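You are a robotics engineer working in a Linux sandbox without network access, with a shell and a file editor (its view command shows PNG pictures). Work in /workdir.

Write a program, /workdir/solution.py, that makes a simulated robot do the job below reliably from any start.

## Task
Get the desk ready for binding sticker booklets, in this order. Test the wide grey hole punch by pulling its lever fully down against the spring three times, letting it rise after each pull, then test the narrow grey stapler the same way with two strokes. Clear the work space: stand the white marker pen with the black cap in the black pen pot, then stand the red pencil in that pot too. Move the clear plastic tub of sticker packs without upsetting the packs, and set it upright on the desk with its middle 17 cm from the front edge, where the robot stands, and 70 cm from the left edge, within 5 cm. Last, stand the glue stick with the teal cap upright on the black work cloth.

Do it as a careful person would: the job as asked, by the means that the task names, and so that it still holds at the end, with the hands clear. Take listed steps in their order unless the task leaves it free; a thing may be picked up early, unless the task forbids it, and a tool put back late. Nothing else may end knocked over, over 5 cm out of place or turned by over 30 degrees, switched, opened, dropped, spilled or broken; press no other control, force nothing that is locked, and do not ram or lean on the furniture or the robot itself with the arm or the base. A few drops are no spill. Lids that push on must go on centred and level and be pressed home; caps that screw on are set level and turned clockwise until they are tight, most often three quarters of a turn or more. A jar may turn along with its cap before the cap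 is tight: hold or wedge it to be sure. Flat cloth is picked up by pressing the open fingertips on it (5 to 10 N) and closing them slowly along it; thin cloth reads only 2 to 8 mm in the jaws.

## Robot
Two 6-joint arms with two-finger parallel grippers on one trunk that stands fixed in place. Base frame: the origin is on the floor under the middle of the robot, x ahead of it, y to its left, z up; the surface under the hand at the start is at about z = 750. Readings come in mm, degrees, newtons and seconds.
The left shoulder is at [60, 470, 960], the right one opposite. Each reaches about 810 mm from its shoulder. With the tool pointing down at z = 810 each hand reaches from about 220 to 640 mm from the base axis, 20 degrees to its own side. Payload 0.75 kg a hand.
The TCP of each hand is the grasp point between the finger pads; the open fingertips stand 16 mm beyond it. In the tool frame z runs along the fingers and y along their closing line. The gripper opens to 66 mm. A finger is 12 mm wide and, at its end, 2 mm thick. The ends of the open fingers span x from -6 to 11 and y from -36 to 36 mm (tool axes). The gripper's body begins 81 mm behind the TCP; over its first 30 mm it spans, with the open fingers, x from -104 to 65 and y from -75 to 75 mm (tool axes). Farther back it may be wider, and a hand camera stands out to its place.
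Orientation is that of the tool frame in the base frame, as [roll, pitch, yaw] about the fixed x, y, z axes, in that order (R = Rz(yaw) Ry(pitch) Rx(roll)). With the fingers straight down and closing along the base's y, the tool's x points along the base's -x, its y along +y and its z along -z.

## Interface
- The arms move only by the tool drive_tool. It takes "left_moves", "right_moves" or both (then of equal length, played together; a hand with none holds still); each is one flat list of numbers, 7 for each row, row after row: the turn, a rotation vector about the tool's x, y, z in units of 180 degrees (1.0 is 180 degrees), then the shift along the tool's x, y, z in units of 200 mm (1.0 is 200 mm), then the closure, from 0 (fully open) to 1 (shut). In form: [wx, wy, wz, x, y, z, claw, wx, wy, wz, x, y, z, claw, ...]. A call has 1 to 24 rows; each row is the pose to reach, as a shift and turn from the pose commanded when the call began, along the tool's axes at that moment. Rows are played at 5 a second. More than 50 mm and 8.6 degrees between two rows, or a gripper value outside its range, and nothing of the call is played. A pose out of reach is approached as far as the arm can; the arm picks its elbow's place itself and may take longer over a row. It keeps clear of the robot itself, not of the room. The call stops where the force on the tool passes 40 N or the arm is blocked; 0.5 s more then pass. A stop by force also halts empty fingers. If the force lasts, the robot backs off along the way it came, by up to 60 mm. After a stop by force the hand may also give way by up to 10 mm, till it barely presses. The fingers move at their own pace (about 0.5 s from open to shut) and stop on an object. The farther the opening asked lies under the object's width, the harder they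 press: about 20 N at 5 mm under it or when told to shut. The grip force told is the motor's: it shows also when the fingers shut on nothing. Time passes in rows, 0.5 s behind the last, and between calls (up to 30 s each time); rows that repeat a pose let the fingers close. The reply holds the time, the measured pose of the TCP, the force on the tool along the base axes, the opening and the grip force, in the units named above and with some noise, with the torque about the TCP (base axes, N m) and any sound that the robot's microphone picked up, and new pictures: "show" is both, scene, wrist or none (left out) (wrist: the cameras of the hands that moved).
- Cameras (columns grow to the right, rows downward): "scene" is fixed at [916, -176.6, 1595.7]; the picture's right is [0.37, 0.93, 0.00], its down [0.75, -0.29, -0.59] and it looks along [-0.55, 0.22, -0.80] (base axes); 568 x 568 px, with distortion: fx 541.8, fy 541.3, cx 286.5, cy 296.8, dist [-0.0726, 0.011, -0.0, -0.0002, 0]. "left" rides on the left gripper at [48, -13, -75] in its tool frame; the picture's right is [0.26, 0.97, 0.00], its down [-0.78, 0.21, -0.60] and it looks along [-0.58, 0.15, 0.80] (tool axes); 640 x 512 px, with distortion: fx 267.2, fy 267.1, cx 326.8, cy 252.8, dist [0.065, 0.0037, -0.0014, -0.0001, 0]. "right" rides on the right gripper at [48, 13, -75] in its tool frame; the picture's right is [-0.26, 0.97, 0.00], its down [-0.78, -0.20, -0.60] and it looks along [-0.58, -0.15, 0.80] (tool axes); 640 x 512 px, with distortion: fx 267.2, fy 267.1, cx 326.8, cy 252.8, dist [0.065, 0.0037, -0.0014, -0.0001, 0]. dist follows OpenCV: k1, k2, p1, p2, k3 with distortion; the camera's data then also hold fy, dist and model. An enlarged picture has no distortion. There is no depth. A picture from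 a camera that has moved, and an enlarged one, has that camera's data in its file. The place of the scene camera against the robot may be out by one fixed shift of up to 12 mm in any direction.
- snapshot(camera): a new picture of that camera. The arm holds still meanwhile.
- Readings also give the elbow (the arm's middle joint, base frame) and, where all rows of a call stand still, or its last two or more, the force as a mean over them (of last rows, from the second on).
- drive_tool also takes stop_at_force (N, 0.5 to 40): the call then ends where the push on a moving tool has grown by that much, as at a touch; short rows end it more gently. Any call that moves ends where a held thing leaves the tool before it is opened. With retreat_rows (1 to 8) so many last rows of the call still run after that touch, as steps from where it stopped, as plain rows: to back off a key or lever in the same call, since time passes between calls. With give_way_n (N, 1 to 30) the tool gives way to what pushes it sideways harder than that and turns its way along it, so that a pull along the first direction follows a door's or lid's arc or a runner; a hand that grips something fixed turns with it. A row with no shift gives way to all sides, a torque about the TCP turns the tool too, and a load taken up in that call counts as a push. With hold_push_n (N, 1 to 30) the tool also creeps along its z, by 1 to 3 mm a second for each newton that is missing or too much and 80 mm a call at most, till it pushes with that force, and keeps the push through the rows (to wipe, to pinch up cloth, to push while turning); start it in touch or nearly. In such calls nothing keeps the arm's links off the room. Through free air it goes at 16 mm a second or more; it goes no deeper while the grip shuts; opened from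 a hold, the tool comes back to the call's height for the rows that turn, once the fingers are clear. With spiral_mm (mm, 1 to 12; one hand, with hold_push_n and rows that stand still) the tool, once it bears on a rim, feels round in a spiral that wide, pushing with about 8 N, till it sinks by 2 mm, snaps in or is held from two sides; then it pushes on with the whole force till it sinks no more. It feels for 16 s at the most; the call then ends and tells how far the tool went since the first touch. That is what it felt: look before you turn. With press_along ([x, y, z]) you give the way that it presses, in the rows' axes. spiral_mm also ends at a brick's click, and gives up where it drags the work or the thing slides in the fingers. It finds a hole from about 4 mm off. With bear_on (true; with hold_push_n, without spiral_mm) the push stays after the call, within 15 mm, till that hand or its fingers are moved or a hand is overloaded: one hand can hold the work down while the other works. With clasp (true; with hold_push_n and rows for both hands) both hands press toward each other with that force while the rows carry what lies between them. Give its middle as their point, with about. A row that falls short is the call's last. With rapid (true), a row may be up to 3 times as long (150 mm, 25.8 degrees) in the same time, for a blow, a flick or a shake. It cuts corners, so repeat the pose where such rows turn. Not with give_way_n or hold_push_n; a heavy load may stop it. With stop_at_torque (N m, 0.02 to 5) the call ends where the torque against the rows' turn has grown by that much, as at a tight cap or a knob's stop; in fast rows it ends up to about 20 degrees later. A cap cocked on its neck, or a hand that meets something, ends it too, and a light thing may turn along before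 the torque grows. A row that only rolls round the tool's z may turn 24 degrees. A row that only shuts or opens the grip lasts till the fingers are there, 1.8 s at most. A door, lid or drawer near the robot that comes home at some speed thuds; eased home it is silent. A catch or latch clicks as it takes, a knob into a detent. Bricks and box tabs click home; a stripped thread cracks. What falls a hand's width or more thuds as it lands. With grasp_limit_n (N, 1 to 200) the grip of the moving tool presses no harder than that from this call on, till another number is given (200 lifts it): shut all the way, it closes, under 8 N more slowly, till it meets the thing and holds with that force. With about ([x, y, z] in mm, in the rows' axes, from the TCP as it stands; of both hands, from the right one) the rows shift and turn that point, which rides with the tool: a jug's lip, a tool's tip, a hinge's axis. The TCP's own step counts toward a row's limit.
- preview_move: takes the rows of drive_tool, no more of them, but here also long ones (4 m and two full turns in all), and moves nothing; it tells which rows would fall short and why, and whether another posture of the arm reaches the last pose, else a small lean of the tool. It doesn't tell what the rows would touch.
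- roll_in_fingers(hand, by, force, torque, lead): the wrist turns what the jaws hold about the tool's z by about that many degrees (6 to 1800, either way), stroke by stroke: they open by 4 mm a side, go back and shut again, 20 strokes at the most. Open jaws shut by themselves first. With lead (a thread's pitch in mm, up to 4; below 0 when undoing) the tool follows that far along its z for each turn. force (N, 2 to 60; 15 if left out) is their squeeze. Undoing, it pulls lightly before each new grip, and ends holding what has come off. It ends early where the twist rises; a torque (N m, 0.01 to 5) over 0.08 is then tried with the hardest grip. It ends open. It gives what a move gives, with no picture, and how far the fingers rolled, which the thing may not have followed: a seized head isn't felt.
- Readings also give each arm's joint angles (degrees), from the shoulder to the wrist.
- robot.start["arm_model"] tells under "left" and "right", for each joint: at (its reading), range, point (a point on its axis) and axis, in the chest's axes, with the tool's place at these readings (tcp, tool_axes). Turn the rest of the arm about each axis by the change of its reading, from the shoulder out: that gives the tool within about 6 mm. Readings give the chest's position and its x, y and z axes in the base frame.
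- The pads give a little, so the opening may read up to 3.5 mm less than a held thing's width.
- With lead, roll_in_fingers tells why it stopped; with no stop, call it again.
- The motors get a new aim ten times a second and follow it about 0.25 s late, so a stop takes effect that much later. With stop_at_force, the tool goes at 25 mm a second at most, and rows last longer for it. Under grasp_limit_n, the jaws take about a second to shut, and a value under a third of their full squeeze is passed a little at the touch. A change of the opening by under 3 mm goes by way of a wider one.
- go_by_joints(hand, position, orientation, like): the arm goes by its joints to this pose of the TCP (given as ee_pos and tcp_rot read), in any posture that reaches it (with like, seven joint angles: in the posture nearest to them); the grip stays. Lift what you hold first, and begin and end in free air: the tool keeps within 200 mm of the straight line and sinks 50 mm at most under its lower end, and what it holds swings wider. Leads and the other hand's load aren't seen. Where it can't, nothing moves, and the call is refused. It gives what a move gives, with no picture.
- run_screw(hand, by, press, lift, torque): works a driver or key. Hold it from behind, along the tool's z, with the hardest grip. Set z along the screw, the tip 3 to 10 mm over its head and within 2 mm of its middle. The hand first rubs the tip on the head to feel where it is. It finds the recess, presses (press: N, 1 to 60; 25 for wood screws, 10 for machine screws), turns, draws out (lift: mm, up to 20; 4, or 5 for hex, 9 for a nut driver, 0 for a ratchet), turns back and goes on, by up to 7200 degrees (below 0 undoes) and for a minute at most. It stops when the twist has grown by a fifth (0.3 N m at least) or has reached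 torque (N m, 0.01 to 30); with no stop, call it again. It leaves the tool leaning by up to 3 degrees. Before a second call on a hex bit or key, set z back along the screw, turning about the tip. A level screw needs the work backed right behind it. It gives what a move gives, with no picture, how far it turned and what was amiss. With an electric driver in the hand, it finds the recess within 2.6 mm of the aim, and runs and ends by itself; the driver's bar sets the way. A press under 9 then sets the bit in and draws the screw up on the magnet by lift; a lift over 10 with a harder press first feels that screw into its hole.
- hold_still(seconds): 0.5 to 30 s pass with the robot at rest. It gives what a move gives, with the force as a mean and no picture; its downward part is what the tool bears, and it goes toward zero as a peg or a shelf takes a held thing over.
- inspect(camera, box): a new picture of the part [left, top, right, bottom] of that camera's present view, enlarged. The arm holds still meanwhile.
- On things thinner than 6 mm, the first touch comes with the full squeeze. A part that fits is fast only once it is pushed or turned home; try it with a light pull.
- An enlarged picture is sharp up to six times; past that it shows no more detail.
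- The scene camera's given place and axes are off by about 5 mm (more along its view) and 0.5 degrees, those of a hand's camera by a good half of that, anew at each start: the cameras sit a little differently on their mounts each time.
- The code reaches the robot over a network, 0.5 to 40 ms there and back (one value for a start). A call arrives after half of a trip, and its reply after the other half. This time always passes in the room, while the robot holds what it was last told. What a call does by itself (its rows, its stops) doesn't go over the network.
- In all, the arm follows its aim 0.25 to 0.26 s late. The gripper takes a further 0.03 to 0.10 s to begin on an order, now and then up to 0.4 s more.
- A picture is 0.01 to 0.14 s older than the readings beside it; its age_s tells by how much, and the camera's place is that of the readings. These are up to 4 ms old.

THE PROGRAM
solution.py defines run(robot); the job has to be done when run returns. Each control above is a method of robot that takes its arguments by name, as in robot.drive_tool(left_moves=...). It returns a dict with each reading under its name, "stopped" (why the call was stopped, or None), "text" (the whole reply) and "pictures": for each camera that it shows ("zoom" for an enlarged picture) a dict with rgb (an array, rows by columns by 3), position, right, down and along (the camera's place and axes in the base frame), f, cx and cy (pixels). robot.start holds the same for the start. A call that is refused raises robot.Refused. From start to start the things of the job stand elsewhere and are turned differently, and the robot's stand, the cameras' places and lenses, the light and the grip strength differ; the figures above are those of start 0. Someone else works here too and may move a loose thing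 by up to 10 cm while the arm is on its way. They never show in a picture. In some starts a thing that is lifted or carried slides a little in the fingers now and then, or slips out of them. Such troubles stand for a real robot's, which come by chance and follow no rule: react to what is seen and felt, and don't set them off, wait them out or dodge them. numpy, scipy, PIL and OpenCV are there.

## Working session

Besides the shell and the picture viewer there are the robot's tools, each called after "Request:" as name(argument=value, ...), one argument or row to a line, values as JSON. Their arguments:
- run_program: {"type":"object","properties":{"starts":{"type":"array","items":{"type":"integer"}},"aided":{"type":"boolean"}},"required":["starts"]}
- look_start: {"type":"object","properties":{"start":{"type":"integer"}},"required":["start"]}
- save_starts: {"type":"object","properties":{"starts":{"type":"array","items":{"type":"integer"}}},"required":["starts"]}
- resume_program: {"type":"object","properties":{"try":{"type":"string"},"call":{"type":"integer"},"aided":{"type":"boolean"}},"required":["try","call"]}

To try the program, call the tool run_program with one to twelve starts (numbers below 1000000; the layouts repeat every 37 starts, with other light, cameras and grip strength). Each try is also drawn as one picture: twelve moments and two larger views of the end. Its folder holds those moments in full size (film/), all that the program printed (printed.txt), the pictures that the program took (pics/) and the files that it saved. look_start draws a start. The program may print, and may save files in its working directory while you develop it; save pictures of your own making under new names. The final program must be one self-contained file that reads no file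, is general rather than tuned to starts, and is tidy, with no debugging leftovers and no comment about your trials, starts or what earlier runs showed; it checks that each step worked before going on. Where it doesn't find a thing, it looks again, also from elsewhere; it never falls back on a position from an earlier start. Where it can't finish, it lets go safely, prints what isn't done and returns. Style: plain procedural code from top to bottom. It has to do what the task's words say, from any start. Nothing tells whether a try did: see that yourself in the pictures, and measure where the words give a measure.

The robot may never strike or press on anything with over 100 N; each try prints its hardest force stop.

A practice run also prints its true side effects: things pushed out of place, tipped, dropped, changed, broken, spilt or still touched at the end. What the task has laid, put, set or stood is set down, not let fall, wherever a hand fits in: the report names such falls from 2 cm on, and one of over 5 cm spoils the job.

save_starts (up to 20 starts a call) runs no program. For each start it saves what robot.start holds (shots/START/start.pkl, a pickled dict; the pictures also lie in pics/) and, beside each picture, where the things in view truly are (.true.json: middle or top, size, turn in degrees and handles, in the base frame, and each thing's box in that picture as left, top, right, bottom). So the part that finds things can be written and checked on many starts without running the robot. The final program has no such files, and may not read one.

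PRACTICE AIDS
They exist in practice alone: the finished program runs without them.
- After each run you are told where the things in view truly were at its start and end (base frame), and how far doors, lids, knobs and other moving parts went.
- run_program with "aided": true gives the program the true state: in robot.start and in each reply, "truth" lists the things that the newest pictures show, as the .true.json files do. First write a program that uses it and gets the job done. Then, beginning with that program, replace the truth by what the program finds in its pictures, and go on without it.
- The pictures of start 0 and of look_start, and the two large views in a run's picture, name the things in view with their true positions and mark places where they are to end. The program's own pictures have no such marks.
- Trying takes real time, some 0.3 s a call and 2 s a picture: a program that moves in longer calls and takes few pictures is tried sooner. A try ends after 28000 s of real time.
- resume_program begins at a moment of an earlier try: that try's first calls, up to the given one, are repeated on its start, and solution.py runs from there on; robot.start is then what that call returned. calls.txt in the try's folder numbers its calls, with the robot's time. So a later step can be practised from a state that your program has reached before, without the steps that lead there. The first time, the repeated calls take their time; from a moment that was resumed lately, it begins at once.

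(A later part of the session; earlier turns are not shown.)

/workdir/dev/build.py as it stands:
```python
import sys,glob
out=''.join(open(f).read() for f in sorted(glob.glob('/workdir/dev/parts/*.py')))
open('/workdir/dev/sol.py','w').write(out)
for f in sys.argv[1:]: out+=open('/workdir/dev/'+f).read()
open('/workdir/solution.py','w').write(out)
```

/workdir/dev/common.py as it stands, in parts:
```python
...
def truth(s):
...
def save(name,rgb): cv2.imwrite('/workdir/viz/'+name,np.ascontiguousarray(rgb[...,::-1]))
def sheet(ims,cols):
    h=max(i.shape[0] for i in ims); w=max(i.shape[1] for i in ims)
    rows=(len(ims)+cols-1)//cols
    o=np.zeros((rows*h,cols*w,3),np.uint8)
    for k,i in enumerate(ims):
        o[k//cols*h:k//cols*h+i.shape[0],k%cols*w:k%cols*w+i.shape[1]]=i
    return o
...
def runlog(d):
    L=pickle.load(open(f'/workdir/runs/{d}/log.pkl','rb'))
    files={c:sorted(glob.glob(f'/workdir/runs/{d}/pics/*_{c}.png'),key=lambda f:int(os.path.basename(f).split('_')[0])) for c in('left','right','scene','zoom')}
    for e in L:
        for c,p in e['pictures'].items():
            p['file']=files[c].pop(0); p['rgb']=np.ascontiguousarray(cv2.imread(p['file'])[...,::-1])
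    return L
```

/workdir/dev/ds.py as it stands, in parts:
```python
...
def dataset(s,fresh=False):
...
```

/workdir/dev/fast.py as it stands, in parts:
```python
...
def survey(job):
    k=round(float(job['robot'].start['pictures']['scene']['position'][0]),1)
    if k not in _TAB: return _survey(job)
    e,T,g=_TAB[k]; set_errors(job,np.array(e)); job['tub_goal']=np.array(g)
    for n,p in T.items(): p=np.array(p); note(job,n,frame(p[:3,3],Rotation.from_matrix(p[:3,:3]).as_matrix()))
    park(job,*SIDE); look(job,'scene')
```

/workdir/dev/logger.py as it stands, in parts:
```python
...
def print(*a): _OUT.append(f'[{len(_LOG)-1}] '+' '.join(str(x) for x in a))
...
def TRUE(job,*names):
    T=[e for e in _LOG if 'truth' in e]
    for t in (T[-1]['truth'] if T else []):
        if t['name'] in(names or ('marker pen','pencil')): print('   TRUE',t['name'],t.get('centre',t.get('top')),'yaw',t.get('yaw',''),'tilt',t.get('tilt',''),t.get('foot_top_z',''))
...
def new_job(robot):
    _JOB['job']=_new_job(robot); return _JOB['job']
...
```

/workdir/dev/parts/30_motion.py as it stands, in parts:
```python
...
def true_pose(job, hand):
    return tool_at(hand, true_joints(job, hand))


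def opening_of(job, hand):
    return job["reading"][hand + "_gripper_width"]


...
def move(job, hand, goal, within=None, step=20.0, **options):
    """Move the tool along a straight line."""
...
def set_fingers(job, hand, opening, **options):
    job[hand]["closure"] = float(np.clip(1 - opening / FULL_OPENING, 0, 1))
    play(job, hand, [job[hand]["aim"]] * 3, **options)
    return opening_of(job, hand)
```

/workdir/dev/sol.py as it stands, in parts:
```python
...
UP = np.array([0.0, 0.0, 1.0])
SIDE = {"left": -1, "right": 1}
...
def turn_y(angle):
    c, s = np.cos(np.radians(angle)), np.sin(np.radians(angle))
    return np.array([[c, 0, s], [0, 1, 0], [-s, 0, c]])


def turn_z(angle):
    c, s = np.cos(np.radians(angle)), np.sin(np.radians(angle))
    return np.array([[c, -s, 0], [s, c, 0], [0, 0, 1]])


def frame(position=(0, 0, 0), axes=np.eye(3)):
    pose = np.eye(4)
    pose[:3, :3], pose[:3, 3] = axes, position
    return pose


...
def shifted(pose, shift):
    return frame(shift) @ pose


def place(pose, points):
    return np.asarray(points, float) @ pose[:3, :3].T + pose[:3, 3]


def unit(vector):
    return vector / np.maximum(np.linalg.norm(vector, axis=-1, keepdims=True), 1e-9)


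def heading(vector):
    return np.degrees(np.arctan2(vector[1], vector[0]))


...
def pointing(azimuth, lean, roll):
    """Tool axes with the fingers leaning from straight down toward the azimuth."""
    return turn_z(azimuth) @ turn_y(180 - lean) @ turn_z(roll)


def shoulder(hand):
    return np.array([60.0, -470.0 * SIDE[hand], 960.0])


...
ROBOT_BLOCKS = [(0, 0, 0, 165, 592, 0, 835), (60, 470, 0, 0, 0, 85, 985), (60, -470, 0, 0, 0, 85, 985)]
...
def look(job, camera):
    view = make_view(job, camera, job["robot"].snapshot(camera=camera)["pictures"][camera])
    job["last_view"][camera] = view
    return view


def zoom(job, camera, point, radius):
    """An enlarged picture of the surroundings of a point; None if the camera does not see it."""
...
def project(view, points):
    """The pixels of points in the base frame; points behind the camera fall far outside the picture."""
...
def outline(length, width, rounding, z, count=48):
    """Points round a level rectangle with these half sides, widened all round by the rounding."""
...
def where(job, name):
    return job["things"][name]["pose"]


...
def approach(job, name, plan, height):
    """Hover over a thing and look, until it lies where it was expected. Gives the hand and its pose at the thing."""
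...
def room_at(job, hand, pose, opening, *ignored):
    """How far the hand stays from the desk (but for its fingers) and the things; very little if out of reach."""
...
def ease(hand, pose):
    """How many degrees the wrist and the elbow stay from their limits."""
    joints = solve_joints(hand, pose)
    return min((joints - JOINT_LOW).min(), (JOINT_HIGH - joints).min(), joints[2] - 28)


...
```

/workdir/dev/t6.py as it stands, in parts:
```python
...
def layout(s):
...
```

View /workdir/start0/pics/000_scene.png

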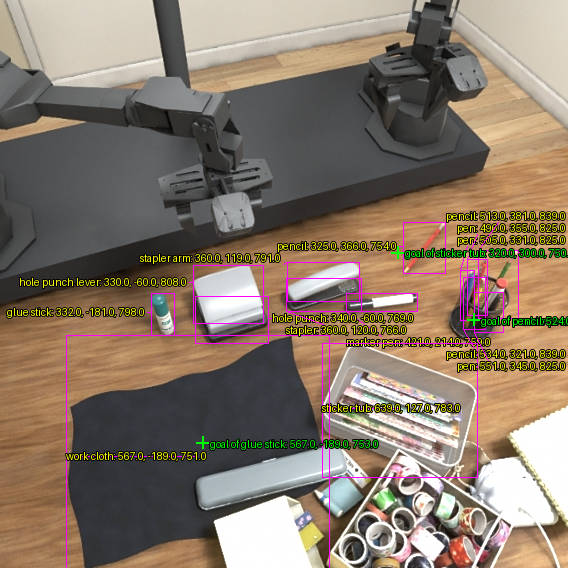

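```bash
cd /workdir; ls runs/008_start2 runs/008_start2/film; cat runs/008_start2/out.txt | tail -30; tail -25 runs/008_start2/calls.txt | cut -c1-220; cat dev/fast.py | cut -c1-300 | tail -22
```

```text
runs/008_start2:
calls.txt
film
film.png
log.pkl
out.txt
pics
printed.txt
solution.py

runs/008_start2/film:
00_0s.png
01_7s.png
02_15s.png
03_25s.png
04_30s.png
05_43s.png
06_51s.png
07_67s.png
08_76s.png
09_85s.png
10_98s.png
11_100s.png
[40] top 1.0 [-25.9  18.9 137.9] [ -2.6   1.6 -57.2] 0.55
[40]    TRUE marker pen [501.0, 517.0, 822.0] yaw -55.0 tilt 84 [753.0, 890.0]
[40]    TRUE pencil [252.0, 437.0, 754.0] yaw -60.0 tilt 0 [750.0, 758.0]
[40]    TRUE pencil [505.0, 531.0, 839.0] yaw -54.0 tilt 83 [753.0, 925.0]
[40] t 161.45249319076538
[47] fit ['pencil'] [255.2 439.3 754. ] 120 [0.86, 0.68, 0.69]
[51] take pencil (array([ 0.3,  0.1, -0.1]), array([ 0.2, -2.2, -1.2])) 0.0 [-6.3, 0.1, 12.8]
[51] Traceback (most recent call last):
  File "solution.py", line 1300, in run
    try: _run(_Robot(robot))
         ~~~~^^^^^^^^^^^^^^^
  File "solution.py", line 1269, in run
    stand_in_pot(job,'pencil'); print('t',_time.time()-t)
    ~~~~~~~~~~~~^^^^^^^^^^^^^^
  File "solution.py", line 1243, in stand_in_pot
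    take_by_end(job, name, hand)
    ~~~~~~~~~~~^^^^^^^^^^^^^^^^^
  File "solution.py", line 1079, in take_by_end
    take_rod(job, name, hand, pose)
    ~~~~~~~~^^^^^^^^^^^^^^^^^^^^^^^
  File "solution.py", line 1062, in take_rod
    take(job, name, hand, pose, 2 * KINDS[name]["radius"], rod_opening(name), rod_shape(name))
    ~~~~^^^^^^^^^^^^^^^^^^^^^^^^^^^^^^^^^^^^^^^^^^^^^^^^^^^^^^^^^^^^^^^^^^^^^^^^^^^^^^^^^^^^^^
  File "solution.py", line 945, in take
    check_grip(job)
    ~~~~~~~~~~^^^^^
  File "solution.py", line 931, in check_grip
    raise RuntimeError(f"the {job['grip']['name']} is not in the fingers")
RuntimeError: the pencil is not in the fingers

27 58.4 s drive_tool
28 58.4 s inspect
29 58.5 s inspect
30 62.2 s drive_tool
31 62.2 s inspect
32 62.3 s inspect
33 67.1 s drive_tool
34 67.1 s inspect
35 67.2 s inspect
36 68.5 s drive_tool
37 71.0 s drive_tool
38 76.0 s drive_tool
39 76.0 s inspect
40 76.1 s inspect
41 81.0 s drive_tool
42 85.1 s drive_tool
43 86.4 s drive_tool
44 89.5 s drive_tool
45 92.7 s drive_tool
46 92.7 s snapshot
47 92.8 s inspect
48 94.7 s drive_tool
49 96.5 s drive_tool
50 98.4 s drive_tool
51 99.7 s drive_tool


_TAB={1006.7: ([-0.016, 0.919, 0.323, -0.594, 2.188, 3.666, -0.699, -0.373, 0.115, 3.06, -1.52, 1.221, 0.094, -0.037, -0.045, 0.056, -1.449, -4.693, -2.8, 1.406, -0.061, 0.043, -0.033, 0.488, -0.692, 0.23, -3.181, 0.191, -0.08, -0.125, 0.45, 0.418, 4.681, 3.01, -1.446, 0.709], {'hole punch': [[-1.0,
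_survey=survey
def survey(job):
    k=round(float(job['robot'].start['pictures']['scene']['position'][0]),1)
    if k not in _TAB: return _survey(job)
    e,T,g=_TAB[k]; set_errors(job,np.array(e)); job['tub_goal']=np.array(g)
    for n,p in T.items(): p=np.array(p); note(job,n,frame(p[:3,3],Rotation.from_matrix(p[:3,:3]).as_matrix()))
    park(job,*SIDE); look(job,'scene')
```

```bash
cd /workdir/dev; python3 -c "
from common import *
a=[cv2.imread(f'/workdir/runs/008_start2/film/{n}.png')[...,::-1] for n in('09_85s','10_98s','11_100s')]
print(a[0].shape)
save('a.png',sheet(a[1:],2))
L=runlog('008_start2')
for e in L[44:]:
    print(e['n'],e['call'],e.get('left_ee_pos'),e.get('left_gripper_width'),e.get('left_ft_force'),e.get('left_grasp_force'),[ (t['centre'],t['yaw']) for t in e.get('truth',[]) if t['name']=='pencil' and t['tilt']<20]); 
print(L[-1]['text'])
"
```

```text
(400, 640, 3)
44 drive_tool [332.2, 489.0, 923.5] 66.1 [1.5, 0.1, 7.0] 0.1 [([252.0, 437.0, 754.0], -60.0)]
45 drive_tool [280.0, 381.0, 819.5] 66.1 [-0.4, -0.3, 6.5] 0.0 [([252.0, 437.0, 754.0], -60.0)]
46 snapshot None None None None [([252.0, 437.0, 754.0], -60.0)]
47 inspect None None None None [([252.0, 437.0, 754.0], -60.0)]
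48 drive_tool [279.7, 381.2, 819.3] 27.8 [1.2, -0.8, 5.2] 0.1 [([252.0, 437.0, 754.0], -60.0)]
49 drive_tool [277.5, 381.7, 777.4] 27.8 [-5.5, 2.7, 7.6] 0.0 []
50 drive_tool [277.1, 382.0, 764.3] 28.3 [-4.4, 1.4, 11.5] 0.4 []
51 drive_tool [275.4, 381.0, 764.1] 0.0 [-6.3, 0.1, 12.8] 25.3 []
clock: 99.7
left_ee_pos: [275.4, 381.0, 764.1]
left_tcp_rot: [-178.3, -34.7, 125.1]
left_ft_force: [-6.3, 0.1, 12.8]
left_mean force: [-6.66, 0.04, 12.78]
left_wrist_torque: [-0.16, -0.01, 0.04]
left_gripper_width: 0.0
left_grasp_force: 25.3
left_joint angles: [32.0, 28.9, 0.0, 123.3, -12.7, 61.5, -12.9]
left_elbow: [225.0, 366.8, 1192.9]
right_ee_pos: [275.9, -616.2, 1049.2]
right_tcp_rot: [176.5, -1.9, 145.8]
right_ft_force: [5.6, -3.3, 0.6]
right_mean force: [5.5, -3.2, 0.13]
right_wrist_torque: [-0.16, -0.1, -0.06]
right_gripper_width: 66.1
right_grasp_force: 0.1
right_joint angles: [-36.8, -17.2, 0.0, 110.2, 3.5, 89.1, -2.7]
right_elbow: [33.2, -450.6, 1263.4]
left joints allow a turn about the tool's z of: [160.0, -180.0]
chest position: [-0.3, -0.2, 960.0]
chest axes: [[1.0, 0.0, 0.0002], [0.0, 1.0, 0.0002], [-0.0002, -0.0002, 1.0]]
```

View /workdir/viz/a.png

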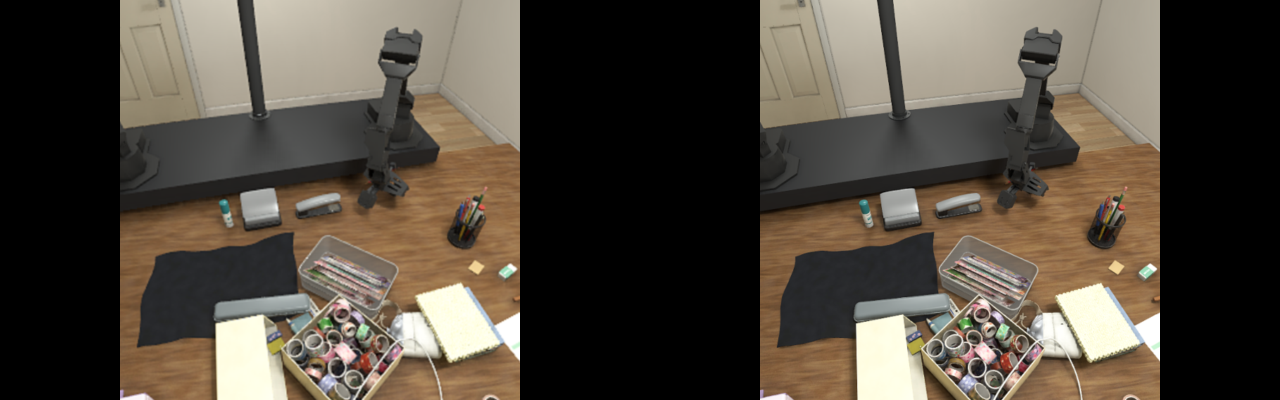

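```bash
cd /workdir/dev; cat t6.py; python3 - <<'E'
from common import *
for t in truth(0): print({k:v for k,v in t.items() if k!='box'})
E
```

```text
from t2 import *
def layout(s):
    T={}
    for t in truth(s):
        if t.get('tilt',0)<20 and not(t['name']=='pen pot' and 'centre' in t): T.setdefault(t['name'],t)
    if 'pencil' not in T: T['pencil']={'centre':(247,360,754),'yaw':-66}
    if 'hole punch' not in T: T['hole punch']={'centre':np.add(T['hole punch lever']['centre'],[10,0,0]),'yaw':-90}
    if 'stapler' not in T: T['stapler']={'centre':T['stapler arm']['centre'],'yaw':-90}
    if 'sticker tub' not in T: T['sticker tub']={'centre':np.add(T['desk front strip']['top'],[364,27,0]),'yaw':-135}
    if 'pen pot' not in T: T['pen pot']={'top':{28:(546,254,754),33:(543,388,754),15:(580,350,754)}[s]}
    job=new_job(R0(load(s)))
    for n in NAMES:
        c,y=tpose(T,n); k=KINDS[n]; p=shifted(frame(k['rests'][0][:3,3],turn_z(y or 0)@k['rests'][0][:3,:3]),[c[0],c[1],0]); put(job,n,p)
    d=T['desk front strip']['top']; job['goal']=np.array([d[0]-125+170,d[1]+200])
    return job
def put(job,n,p):
    f=KINDS[n]['footprint'] if p[2,0]<.5 else (0,0,13,97)
    job['things'][n]={'pose':p,'block':(*p[:2,3],heading(p[:2,0]),*f[:3],750+f[3])}
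def options(job,name,hand='left'):
    k=KINDS[name]; rod=job['things'][name]['pose']; pot=job['things']['pen pot']['pose'][:3,3]; out=[]
    for end in(1,-1):
        inset=14 if name=='marker' else (18 if end==1 else 26)
        for lean,roll in((50,0),(45,0),(40,0),(35,0),(30,0),(20,0),(35,180),(30,180),(20,180)):
            R=pointing(heading(-end*rod[:2,0]),lean,roll); g=place(rod,[end*(k['length']/2-inset),0,0]); g[2]=751
            pose=frame(g-R@[6 if roll==0 else -6,0,16],R); q=reach_joints(hand,pose)
            if q is None or reach_joints(hand,shifted(pose,45*UP)) is None: continue
            b=arm_balls(hand,q,2*k['radius']+16); gap=min(block_gaps(b,blocks_but(job,name)).min(),(b[14:,2]-b[14:,3]).min()-750)
            n=0
            for az in range(-180,180,10):
                R2=pointing(az,90-lean,180-roll); p2=frame(pot+[0,0,k['length']],R2)
                if all(reach_joints(hand,shifted(p2,h*UP)) is not None for h in(0,90,180)): n+=1
            out.append((end,lean,roll,round(gap),n))
    return out
if __name__=='__main__':
  for s in range(37):
    job=layout(s)
    for n in('marker','pencil'):
        o=[x for x in options(job,n) if x[3]>3 and x[4]>0]; best={}
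        for x in o: best.setdefault((x[0],x[2]),x)
        print('%2d %s'%(s,n[0]),' '.join('e%+d %d/%d g%d n%d;'%x for x in best.values()),end=' ' if n=='marker' else '\n')
{'name': 'hole punch lever', 'centre': [330.0, -60.0, 808.0], 'handles': [[303.0, -60.0, 822.0]], 'moves': 'turns', 'axis': [0.0, -1.0, 0.0], 'pivot': [369.0, -60.0, 784.0], 'now': -0.0, 'shut_open': [0.0, 16.0]}
{'name': 'stapler arm', 'centre': [360.0, 119.0, 791.0], 'handles': [[360.0, 160.0, 806.0]], 'moves': 'turns', 'axis': [-1.0, 0.0, 0.0], 'pivot': [360.0, 61.0, 774.0], 'now': -0.0, 'shut_open': [0.0, 9.0]}
{'name': 'marker pen', 'centre': [421.0, 214.0, 759.0], 'size': [135.0, 20.0, 18.0], 'yaw': -102.0, 'tilt': 0, 'foot_top_z': [750.0, 768.0]}
{'name': 'pen pot', 'top': [524.0, 351.0, 754.0], 'size': [55.0, 55.0], 'yaw': -131.0}
{'name': 'pencil', 'centre': [325.0, 366.0, 754.0], 'size': [172.0, 8.0, 8.0], 'yaw': -59.0, 'tilt': 0, 'foot_top_z': [750.0, 758.0]}
{'name': 'sticker tub', 'centre': [639.0, 127.0, 783.0], 'size': [219.0, 148.0, 66.0], 'yaw': -135.0, 'tilt': 0, 'foot_top_z': [750.0, 816.0]}
{'name': 'desk front strip', 'top': [275.0, 100.0, 750.0], 'size': [1500.0, 230.0], 'yaw': -90.0}
{'name': 'glue stick', 'centre': [332.0, -181.0, 798.0], 'size': [25.0, 24.0, 97.0], 'yaw': 101.0, 'tilt': 0, 'foot_top_z': [750.0, 847.0]}
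{'name': 'work cloth', 'centre': [567.0, -189.0, 751.0], 'corners': [[690.0, 5.0, 751.0], [428.0, 27.0, 753.0], [428.0, -373.0, 754.0], [692.0, -393.0, 751.0]], 'top_z': 755.0}
{'name': 'hole punch', 'centre': [340.0, -60.0, 769.0], 'size': [115.0, 105.0, 38.0], 'yaw': -90.0, 'tilt': 0, 'foot_top_z': [750.0, 788.0]}
{'name': 'stapler', 'centre': [360.0, 120.0, 766.0], 'size': [150.0, 38.0, 32.0], 'yaw': -90.0, 'tilt': 0, 'foot_top_z': [750.0, 782.0]}
{'name': 'pen', 'centre': [505.0, 331.0, 825.0], 'size': [142.0, 12.0, 10.0], 'yaw': 51.0, 'tilt': 97, 'foot_top_z': [753.0, 896.0]}
{'name': 'pencil', 'centre': [534.0, 321.0, 839.0], 'size': [172.0, 8.0, 8.0], 'yaw': 110.0, 'tilt': 96, 'foot_top_z': [753.0, 925.0]}
{'name': 'pen', 'centre': [496.0, 355.0, 825.0], 'size': [142.0, 12.0, 10.0], 'yaw': -11.0, 'tilt': 83, 'foot_top_z': [753.0, 896.0]}
{'name': 'pencil', 'centre': [513.0, 381.0, 839.0], 'size': [172.0, 8.0, 8.0], 'yaw': -69.0, 'tilt': 83, 'foot_top_z': [753.0, 925.0]}
{'name': 'pen', 'centre': [551.0, 345.0, 825.0], 'size': [142.0, 12.0, 10.0], 'yaw': 165.0, 'tilt': 91, 'foot_top_z': [753.0, 896.0]}
```

```bash
cd /workdir/dev; cat > t10.py <<'E'
from t6 import *
def draw(job,s):
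    im=np.full((300,330,3),235,np.uint8); k=.3
    px=lambda p:(int((750-p[1])*k),int((900-p[0])*k))
    def blk(b,c):
        P=place(frame((b[0],b[1],0),turn_z(b[2])),outline(b[3],b[4],b[5],0)); cv2.polylines(im,[np.int32([px(p) for p in P])],True,c,1)
    for b in ROBOT_BLOCKS: blk(b,(0,0,0))
    for n,t in job['things'].items(): blk(t['block'],{'tub':(0,0,255),'pen pot':(200,0,0)}.get(n,(90,90,90)))
    cv2.circle(im,px(job['goal']),15,(0,160,0),1); cv2.putText(im,str(s),(3,14),0,.5,(0,0,0),1)
    return im
if __name__=='__main__':
    save('a.png',sheet([draw(layout(s),s) for s in range(20)],5))
    for s in range(37):
        j=layout(s); g=j['goal']; print(s,g,where(j,'tub')[:2,3]-g,where(j,'pen pot')[:2,3]-g,where(j,'stapler')[:2,3]-g,round(heading(where(j,'tub')[:2,0])),round(heading(where(j,'stapler')[:2,0])),where(j,'glue stick')[:2,3]-where(j,'hole punch')[:2,3])
E
python3 t10.py
```

```text
0 [320. 300.] [ 319. -173.] [204.  51.] [  40. -180.] -135 90 [  -8. -121.]
1 [320. 250.] [ 319. -173.] [271.  74.] [  40. -180.] -135 90 [  23. -146.]
2 [270. 300.] [ 319. -173.] [254. 205.] [  40. -180.] -135 90 [  10. -101.]
3 [320. 250.] [ 319. -173.] [264.  27.] [  40. -180.] -135 90 [  18. -145.]
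4 [320. 250.] [ 319. -173.] [249. 150.] [  40. -180.] -135 90 [  38. -105.]
5 [270. 200.] [ 319. -173.] [225. 113.] [  40. -180.] -135 90 [  50. -120.]
6 [320.  50.] [ 319. -173.] [292.  84.] [  40. -180.] -135 90 [  15. -100.]
7 [320. 250.] [ 319. -173.] [252. 216.] [  40. -180.] -135 90 [ 44. -96.]
8 [320. 250.] [ 319. -173.] [194. 170.] [  40. -180.] -135 90 [  21. -142.]
9 [320. 250.] [ 319. -173.] [241.  37.] [  40. -180.] -135 90 [  16. -108.]
10 [320. 250.] [ 319. -173.] [298.  62.] [  40. -180.] -135 90 [  12. -111.]
11 [320.  50.] [ 319. -173.] [230. 204.] [  40. -180.] -135 90 [  32. -108.]
12 [270. 250.] [ 319. -173.] [286. 101.] [  40. -181.] -135 90 [  28. -149.]
13 [270. 200.] [ 319. -173.] [315.  81.] [  40. -180.] -135 90 [  -9. -147.]
14 [320. 250.] [ 319. -173.] [335.  93.] [  40. -180.] -135 90 [  55. -100.]
15 [320. 250.] [ 319. -173.] [260. 100.] [  40. -180.] -135 90 [  46. -105.]
16 [320.  50.] [ 319. -173.] [185. 222.] [  40. -180.] -135 90 [  30. -144.]
17 [320. 300.] [ 319. -173.] [298.  69.] [  40. -180.] -135 90 [  40. -109.]
18 [320. 300.] [ 319. -173.] [353.  59.] [  40. -180.] -135 90 [ 34. -83.]
19 [320. 250.] [ 319. -173.] [306. 102.] [  40. -180.] -135 90 [  -9. -121.]
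20 [320. 250.] [ 319. -173.] [288.  36.] [  40. -181.] -135 90 [  -7. -112.]
21 [320. 250.] [ 319. -173.] [319.  72.] [  40. -181.] -135 90 [  35. -116.]
22 [320. 250.] [ 319. -173.] [265.  90.] [  40. -180.] -135 90 [  48. -132.]
23 [320.  50.] [ 319. -173.] [272. 196.] [  40. -180.] -135 90 [ 39. -93.]
24 [320. 250.] [ 319. -173.] [216. 148.] [  40. -181.] -135 90 [  26. -131.]
25 [320. 250.] [ 319. -173.] [223. 109.] [  40. -180.] -135 90 [  39. -131.]
26 [320.  50.] [ 319. -173.] [232. 103.] [  40. -180.] -135 90 [  43. -109.]
27 [320. 250.] [ 319. -173.] [280. 125.] [  40. -180.] -135 90 [  3. -93.]
28 [320.  50.] [ 319. -173.] [226. 204.] [  40. -180.] -135 90 [   2. -117.]
29 [270. 250.] [ 319. -173.] [359.  71.] [  40. -180.] -135 90 [ 16. -94.]
30 [320. 250.] [ 319. -173.] [254.  52.] [  40. -180.] -135 90 [  30. -135.]
31 [320. 250.] [ 319. -173.] [294. 109.] [  40. -180.] -135 90 [ 29. -94.]
32 [270. 250.] [ 319. -173.] [188. 212.] [  40. -180.] -135 90 [ 32. -90.]
33 [320. 250.] [ 319. -173.] [223. 138.] [  40. -180.] -135 90 [ -4. -98.]
34 [320. 250.] [ 319. -173.] [235.  45.] [  40. -180.] -135 90 [  -6. -129.]
35 [320.  50.] [ 319. -173.] [242. 217.] [  40. -180.] -135 90 [  41. -126.]
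36 [320. 250.] [ 319. -173.] [294.  33.] [  40. -180.] -135 90 [ -4. -95.]
```

View /workdir/viz/a.png

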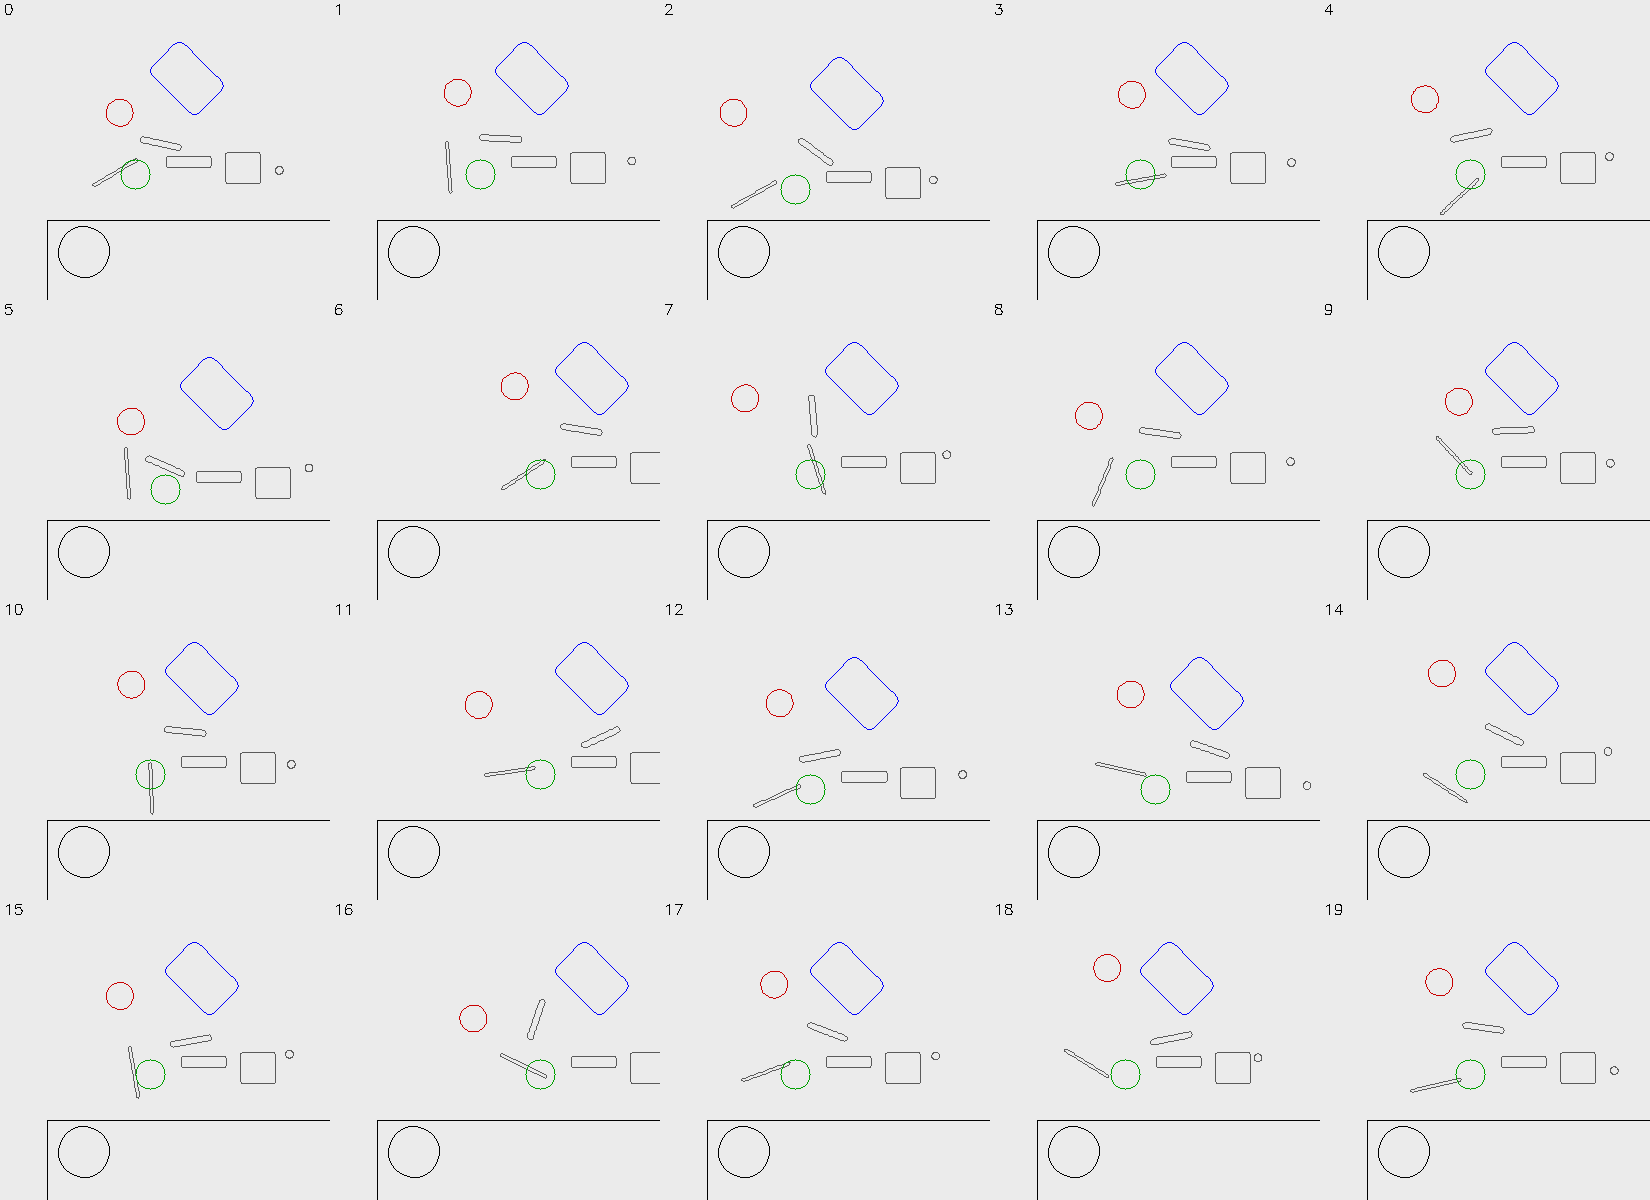

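```bash
cd /workdir/dev; python3 - <<'E'
from ds import *
job,scene,views,zooms,T=dataset(1)
c=np.array(T['sticker tub']['centre'])
ims=[]
for v in zooms+views:
    p=project(v,c); d=np.linalg.norm(v['eye'][:3,3]-c); h,w=v['rgb'].shape[:2]; r=int(v['lens'][0,0]*150/d)
    if r>85 and 60<p[0]<w-60 and 60<p[1]<h-60:
        ims.append(cv2.resize(cv2.getRectSubPix(v['rgb'],(2*r,2*r),(float(p[0]),float(p[1]))),(480,480),interpolation=cv2.INTER_CUBIC)); print(v['n'],v['camera'],r,v['eye'][:3,3])
save('a.png',sheet(ims[:6],3))
E
```

```text
43 scene 253 [1005.1 -365.3 1401.6]
12 left 105 [ 481.5   99.7 1129.2]
```

View /workdir/viz/a.png

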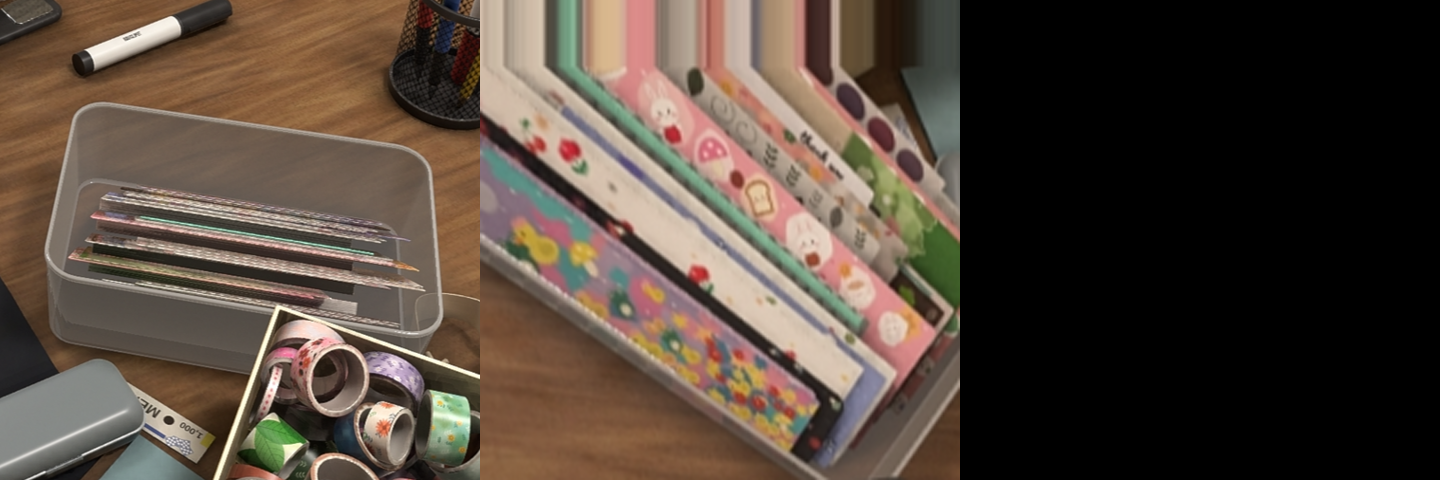

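```bash
cd /workdir/dev; cat > x5.py <<'E'


def run(robot):
    cv2.setNumThreads(1)
    job=new_job(robot); t=_time.time()
    survey(job)
    def plan(job,name):
        tub=where(job,name); opts=[]
        side=np.sign(tub[:3,1]@(np.array([60,0,0])-tub[:3,3]))
        inward=-side*tub[:3,1]
        for hand in SIDE:
            for across in (3,6,9,12):
                for along in (0,-10,10,-20,20,-30,30):
                    for roll in (90,-90):
                        axes=pointing(heading(inward),across,roll)@turn_y(along)
                        pose=frame(place(tub,[0,side*73,66-18]),axes)
                        room=min(room_at(job,hand,shifted(pose,r*UP),26,name) for r in (0,40))
                        opts.append((min(room,15)-across*2-abs(along)/3+min(ease(hand,pose),20)/4,hand,pose,across,along,roll,room))
        o=max(opts,key=lambda o:o[0]); print('plan',o[1],o[3:]); return o[1],o[2]
    hand,pose=approach(job,'tub',plan,60)
    def show(tag):
        zoom(job,'scene',where0+[-30,30,60],190); look(job,hand)
        print(tag,true_pose(job,hand)[:3,3],true_pose(job,hand)[:3,2]*57.3,opening_of(job,hand),job['reading'][hand+'_ft_force'],job['reading'][hand+'_wrist_torque'],job['reading'][hand+'_grasp_force']); TRUE(job,'sticker tub')
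    where0=where(job,'tub')[:3,3]
    set_fingers(job,hand,26)
    move(job,hand,shifted(pose,44*UP),within=1.5); show('above')
    move(job,hand,pose,step=6.0); show('down')
    set_fingers(job,hand,0); show('shut')
    back=unit((shoulder(hand)-pose[:3,3])*[1,1,0])*25
    for h in (8,20,45):
        print(move(job,hand,shifted(pose,h*UP+back*h/45),step=5.0)); show('lift %d'%h)
    print(move(job,hand,shifted(pose,back),step=5.0)); show('set')
    set_fingers(job,hand,26); show('open')
    move(job,hand,shifted(pose,60*UP+back)); show('away'); print('t',_time.time()-t)
E
python3 build.py fast.py x5.py logger.py
```

```text
(no output)
```

Request:
run_program(
  starts=[1,6],
  aided=true,
)

```text
start 1: the program ran to its end; ended at 50 s after 43 calls; force stops 2, the hardest at 40 N; side effects: none; picture: runs/009_start1/film.png
truly, at the start (base frame, mm): hole punch lever middle [330.0, -110.0, 808.0], turned to -0.0 degrees (shut 0.0, open 16.0); stapler arm middle [360.0, 69.0, 791.0], turned to -0.0 degrees (shut 0.0, open 9.0); marker pen middle [438.0, 181.0, 759.0], turned 87.0 degrees; pen pot top [591.0, 324.0, 754.0], turned -83.0 degrees; pencil middle [342.0, 354.0, 754.0], turned -176.0 degrees; sticker tub middle [639.0, 77.0, 783.0], turned -135.0 degrees; desk front strip top [275.0, 50.0, 750.0], turned -90.0 degrees; glue stick middle [363.0, -256.0, 798.0], turned -128.0 degrees; work cloth middle [567.0, -239.0, 751.0]; hole punch middle [340.0, -110.0, 769.0], turned -90.0 degrees; pencil middle [562.0, 336.0, 839.0], turned -21.0 degrees; pen middle [569.0, 306.0, 825.0], turned 37.0 degrees; stapler middle [360.0, 70.0, 766.0], turned -90.0 degrees; pen middle [594.0, 296.0, 825.0], turned 99.0 degrees; pencil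 middle [621.0, 312.0, 839.0], turned 158.0 degrees; marker pen middle [591.0, 341.0, 821.0], turned 23.0 degrees
truly, at the end (base frame, mm): hole punch lever middle [330.0, -110.0, 808.0], turned to -0.0 degrees (shut 0.0, open 16.0); stapler arm middle [360.0, 69.0, 791.0], turned to -0.0 degrees (shut 0.0, open 9.0); marker pen middle [438.0, 181.0, 759.0], turned 87.0 degrees; pen pot top [591.0, 324.0, 754.0], turned -83.0 degrees; pencil middle [342.0, 354.0, 754.0], turned -176.0 degrees; sticker tub middle [621.0, 88.0, 783.0], turned -135.0 degrees; desk front strip top [275.0, 50.0, 750.0], turned -90.0 degrees; glue stick middle [363.0, -256.0, 798.0], turned -128.0 degrees; work cloth middle [567.0, -239.0, 751.0]; tulip sticker pack middle [596.0, 120.0, 775.0], turned -135.0 degrees; rosebud sticker pack middle [595.0, 115.0, 776.0], turned -135.0 degrees; pond sticker pack middle [592.0, 131.0, 770.0], turned -135.0 degrees; night sticker pack middle [593.0, 127.0, 770.0], turned -135.0 degrees; lilac sticker pack middle [591.0, 130.0, 768.0], turned -135.0 degrees; sprig sticker pack middle [600.0, 115.0, 775.0], turned -135.0 degrees; checked sticker pack middle [586.0, 102.0, 776.0], turned -135.0 degrees
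truly, parts that move: hole punch lever turns from 0 (shut) to 16 (open) degrees: -0 at the start, -0 to -0 on the way, -0 at the end; stapler arm turns from 0 (shut) to 9 (open) degrees: -0 at the start, -0 to -0 on the way, -0 at the end; pen case lid turns from 0 (shut) to 115 (open) degrees: -0 at the start, -0 to -0 on the way, -0 at the end

start 6: the program ran to its end; ended at 44 s after 40 calls; force stops 1, the hardest at 40 N; side effects: none; picture: runs/009_start6/film.png
truly, at the start (base frame, mm): hole punch lever middle [330.0, -310.0, 808.0], turned to -0.0 degrees (shut 0.0, open 16.0); stapler arm middle [360.0, -131.0, 791.0], turned to -0.0 degrees (shut 0.0, open 9.0); marker pen middle [468.0, -88.0, 759.0], turned 81.0 degrees; pen pot top [612.0, 134.0, 754.0], turned -88.0 degrees; pencil middle [318.0, 105.0, 754.0], turned 124.0 degrees; sticker tub middle [639.0, -123.0, 783.0], turned -135.0 degrees; desk front strip top [275.0, -150.0, 750.0], turned -90.0 degrees; glue stick middle [355.0, -410.0, 798.0], turned 153.0 degrees; work cloth middle [567.0, -439.0, 751.0]; hole punch middle [340.0, -310.0, 769.0], turned -90.0 degrees; pencil middle [584.0, 148.0, 839.0], turned -26.0 degrees; pen middle [588.0, 118.0, 825.0], turned 32.0 degrees; stapler middle [360.0, -130.0, 766.0], turned -90.0 degrees; pen middle [612.0, 106.0, 825.0], turned 94.0 degrees; marker pen middle [614.0, 151.0, 821.0], turned 19.0 degrees; pencil middle [640.0, 119.0, 839.0], turned 153.0 degrees
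truly, at the end (base frame, mm): hole punch lever middle [330.0, -310.0, 808.0], turned to -0.0 degrees (shut 0.0, open 16.0); stapler arm middle [360.0, -131.0, 791.0], turned to -0.0 degrees (shut 0.0, open 9.0); marker pen middle [468.0, -88.0, 759.0], turned 81.0 degrees; pen pot top [612.0, 134.0, 754.0], turned -88.0 degrees; pencil middle [318.0, 105.0, 754.0], turned 124.0 degrees; sticker tub middle [618.0, -133.0, 784.0], turned -135.0 degrees; desk front strip top [275.0, -150.0, 750.0], turned -90.0 degrees; glue stick middle [355.0, -410.0, 798.0], turned 153.0 degrees; work cloth middle [567.0, -439.0, 751.0]; rosebud sticker pack middle [592.0, -106.0, 776.0], turned -135.0 degrees; tulip sticker pack middle [593.0, -101.0, 775.0], turned -135.0 degrees; checked sticker pack middle [584.0, -120.0, 776.0], turned -135.0 degrees; posy sticker pack middle [596.0, -113.0, 777.0], turned -135.0 degrees; pond sticker pack middle [589.0, -90.0, 770.0], turned -135.0 degrees; sprig sticker pack middle [598.0, -106.0, 775.0], turned -135.0 degrees; night sticker pack middle [591.0, -94.0, 770.0], turned -135.0 degrees
truly, parts that move: hole punch lever turns from 0 (shut) to 16 (open) degrees: -0 at the start, -0 to -0 on the way, -0 at the end; stapler arm turns from 0 (shut) to 9 (open) degrees: -0 at the start, -0 to -0 on the way, -0 at the end; pen case lid turns from 0 (shut) to 115 (open) degrees: -0 at the start, -0 to -0 on the way, -0 at the end
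```

```bash
cd /workdir; for s in 1 6; do cat runs/009_start$s/out.txt; done; cd dev; python3 - <<'E'
from common import *
L=runlog('009_start1')
for e in L:
    if e.get('stopped'): print(e['n'],e['stopped'],e['left_ft_force'],e['left_ee_pos'],e['stack'][-4:])
print([ (e['n']) for e in L if e['pictures']])
for t in L[-1]['truth']:
    if 'pack' in t['name']: print({k:v for k,v in t.items() if k!='box'})
E
```

```text
[5] plan left (12, 0, 90, np.float64(78.58428736895067))
[9] fit ['tub'] [640.8  73.1 750. ] 45 [1.01, 0.46, 0.45]
[19] above [588.  125.9 840.4] [  8.   -8.3 -56.1] 26.0 [-23.3, 15.1, -1.6] [-0.23, -0.29, -0.04] 0.0
[19]    TRUE sticker tub [638.0, 78.0, 783.0] yaw -135.0 tilt 0 [750.0, 816.0]
[22] down [590.3 125.4 798.9] [  8.5  -8.  -56.1] 26.0 [9.6, -4.8, 3.4] [0.18, 0.35, -0.01] 0.0
[22]    TRUE sticker tub [638.0, 78.0, 783.0] yaw -135.0 tilt 0 [750.0, 816.0]
[25] shut [590.1 125.6 798.4] [  8.4  -8.  -56.1] 2.8 [-18.7, 12.1, 2.4] [-0.13, 0.01, -0.04] 32.6
[25]    TRUE sticker tub [639.0, 77.0, 784.0] yaw -135.0 tilt 1 [750.0, 818.0]
[26] stopped in row 5 (left hand): the force on the tool passed its limit at 40 N (the readings are from after the stop); the commanded pose is now the measured one
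[28] lift 8 [583.4 130.7 798.3] [  7.7  -7.6 -56.3] 2.1 [-12.8, 8.2, 0.3] [0.18, 0.19, 0.02] 32.8
[28]    TRUE sticker tub [632.0, 82.0, 787.0] yaw -135.0 tilt 3 [749.0, 824.0]
[29] None
[31] lift 20 [574.2 135.4 798. ] [  7.2  -7.6 -56.3] 2.1 [29.7, -19.3, -9.8] [0.39, 0.07, -0.06] 32.8
[31]    TRUE sticker tub [623.0, 86.0, 786.0] yaw -135.0 tilt 3 [750.0, 822.0]
[32] stopped in row 4 (left hand): the force on the tool passed its limit at 40 N (the readings are from after the stop); the commanded pose is now the measured one
[34] lift 45 [571.9 137.  798.4] [  6.7  -7.2 -56.5] 2.1 [-26.6, 17.2, -1.5] [0.05, -0.14, 0.02] 33.5
[34]    TRUE sticker tub [621.0, 88.0, 785.0] yaw -135.0 tilt 2 [750.0, 821.0]
[35] None
[37] set [570.1 138.6 797.8] [  8.6  -8.7 -56. ] 2.1 [21.6, -12.3, -0.7] [0.22, 0.69, -0.03] 33.1
[37]    TRUE sticker tub [619.0, 89.0, 788.0] yaw -135.0 tilt 5 [749.0, 827.0]
[40] open [569.4 139.  796.2] [  8.7  -8.7 -56. ] 25.9 [19.5, -12.2, -1.3] [0.17, 0.37, 0.01] 0.1
[40]    TRUE sticker tub [621.0, 88.0, 783.0] yaw -135.0 tilt 0 [750.0, 816.0]
[43] away [567.4 139.2 848.9] [  8.   -8.4 -56.1] 25.9 [-0.9, 1.7, -7.3] [-0.25, -0.3, 0.01] 0.1
[43]    TRUE sticker tub [621.0, 88.0, 783.0] yaw -135.0 tilt 0 [750.0, 816.0]
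[43] t 226.84494256973267
[4] plan right (3, -30, -90, np.float64(76.01365672283427))
[8] fit ['tub'] [ 646. -123.  750.] 45 [0.79, 0.48, 0.39]
[16] above [594.  -70.6 841.4] [ 22.1  18.4 -49.6] 26.0 [-6.0, -6.1, -6.2] [0.25, -0.18, -0.06] 0.2
[16]    TRUE sticker tub [639.0, -123.0, 783.0] yaw -135.0 tilt 0 [750.0, 816.0]
[19] down [593.5 -70.6 800.5] [ 21.9  18.5 -49.6] 26.0 [0.1, 0.9, 5.8] [-0.23, 0.28, -0.05] 0.1
[19]    TRUE sticker tub [639.0, -123.0, 783.0] yaw -135.0 tilt 0 [750.0, 816.0]
[22] shut [594.2 -70.8 800.1] [ 22.1  18.6 -49.5] 2.2 [4.6, 3.9, 6.9] [-0.5, 0.48, -0.09] 25.9
[22]    TRUE sticker tub [637.0, -121.0, 783.0] yaw -135.0 tilt 0 [750.0, 816.0]
[23] None
[25] lift 8 [591.  -74.3 799.9] [ 22.3  18.2 -49.5] 2.2 [26.8, 20.5, -7.0] [-0.05, 0.08, 0.09] 26.2
[25]    TRUE sticker tub [635.0, -124.0, 783.0] yaw -134.0 tilt 0 [750.0, 816.0]
[26] None
[28] lift 20 [583.  -80.1 808. ] [ 21.3  18.2 -50. ] 2.2 [25.5, 19.3, -12.2] [0.38, -0.34, 0.11] 26.0
[28]    TRUE sticker tub [626.0, -130.0, 787.0] yaw -134.0 tilt 3 [749.0, 825.0]
[29] stopped in row 6 (right hand): the force on the tool passed its limit at 40 N (the readings are from after the stop); the commanded pose is now the measured one
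[31] lift 45 [576.1 -85.4 810.3] [ 20.6  17.6 -50.5] 2.2 [2.1, 2.4, -0.8] [-0.14, 0.27, 0.17] 25.9
[31]    TRUE sticker tub [619.0, -135.0, 789.0] yaw -134.0 tilt 4 [749.0, 828.0]
[32] None
[34] set [574.8 -84.1 800.3] [ 22.   18.7 -49.5] 2.2 [17.0, 13.1, -2.0] [-0.45, 0.41, -0.03] 25.5
[34]    TRUE sticker tub [619.0, -134.0, 783.0] yaw -134.0 tilt 0 [750.0, 817.0]
[37] open [574.9 -84.3 800. ] [ 22.2  18.6 -49.5] 26.1 [15.5, 11.6, -2.6] [-0.21, 0.37, -0.03] 0.1
[37]    TRUE sticker tub [618.0, -133.0, 784.0] yaw -135.0 tilt 1 [750.0, 817.0]
[40] away [573.1 -87.9 846.8] [ 21.6  17.8 -50. ] 26.1 [-2.9, -1.0, -9.4] [0.24, -0.25, 0.06] 0.1
[40]    TRUE sticker tub [618.0, -133.0, 784.0] yaw -135.0 tilt 1 [750.0, 817.0]
[40] t 230.49908685684204
26 stopped in row 5 (left hand): the force on the tool passed its limit at 40 N (the readings are from after the stop); the commanded pose is now the measured one [-12.8, 8.2, 0.3] [582.6, 134.5, 793.9] ['run', 'move', 'follow', 'play']
32 stopped in row 4 (left hand): the force on the tool passed its limit at 40 N (the readings are from after the stop); the commanded pose is now the measured one [-26.6, 17.2, -1.5] [571.1, 140.8, 794.1] ['run', 'move', 'follow', 'play']
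[0, 5, 8, 9, 18, 19, 21, 22, 24, 25, 27, 28, 30, 31, 33, 34, 36, 37, 39, 40, 42, 43]
{'name': 'tulip sticker pack', 'centre': [596.0, 120.0, 775.0], 'size': [150.0, 61.0, 1.0], 'yaw': -135.0, 'tilt': 44, 'foot_top_z': [753.0, 796.0]}
{'name': 'rosebud sticker pack', 'centre': [595.0, 115.0, 776.0], 'size': [145.0, 64.0, 1.0], 'yaw': -135.0, 'tilt': 44, 'foot_top_z': [753.0, 798.0]}
{'name': 'pond sticker pack', 'centre': [592.0, 131.0, 770.0], 'size': [150.0, 41.0, 1.0], 'yaw': -135.0, 'tilt': 44, 'foot_top_z': [755.0, 785.0]}
{'name': 'night sticker pack', 'centre': [593.0, 127.0, 770.0], 'size': [165.0, 48.0, 2.0], 'yaw': -135.0, 'tilt': 44, 'foot_top_z': [753.0, 787.0]}
{'name': 'lilac sticker pack', 'centre': [591.0, 130.0, 768.0], 'size': [140.0, 43.0, 1.0], 'yaw': -135.0, 'tilt': 44, 'foot_top_z': [753.0, 784.0]}
{'name': 'sprig sticker pack', 'centre': [600.0, 115.0, 775.0], 'size': [160.0, 62.0, 1.0], 'yaw': -135.0, 'tilt': 44, 'foot_top_z': [753.0, 796.0]}
{'name': 'checked sticker pack', 'centre': [586.0, 102.0, 776.0], 'size': [135.0, 65.0, 1.0], 'yaw': -135.0, 'tilt': 44, 'foot_top_z': [753.0, 798.0]}
```

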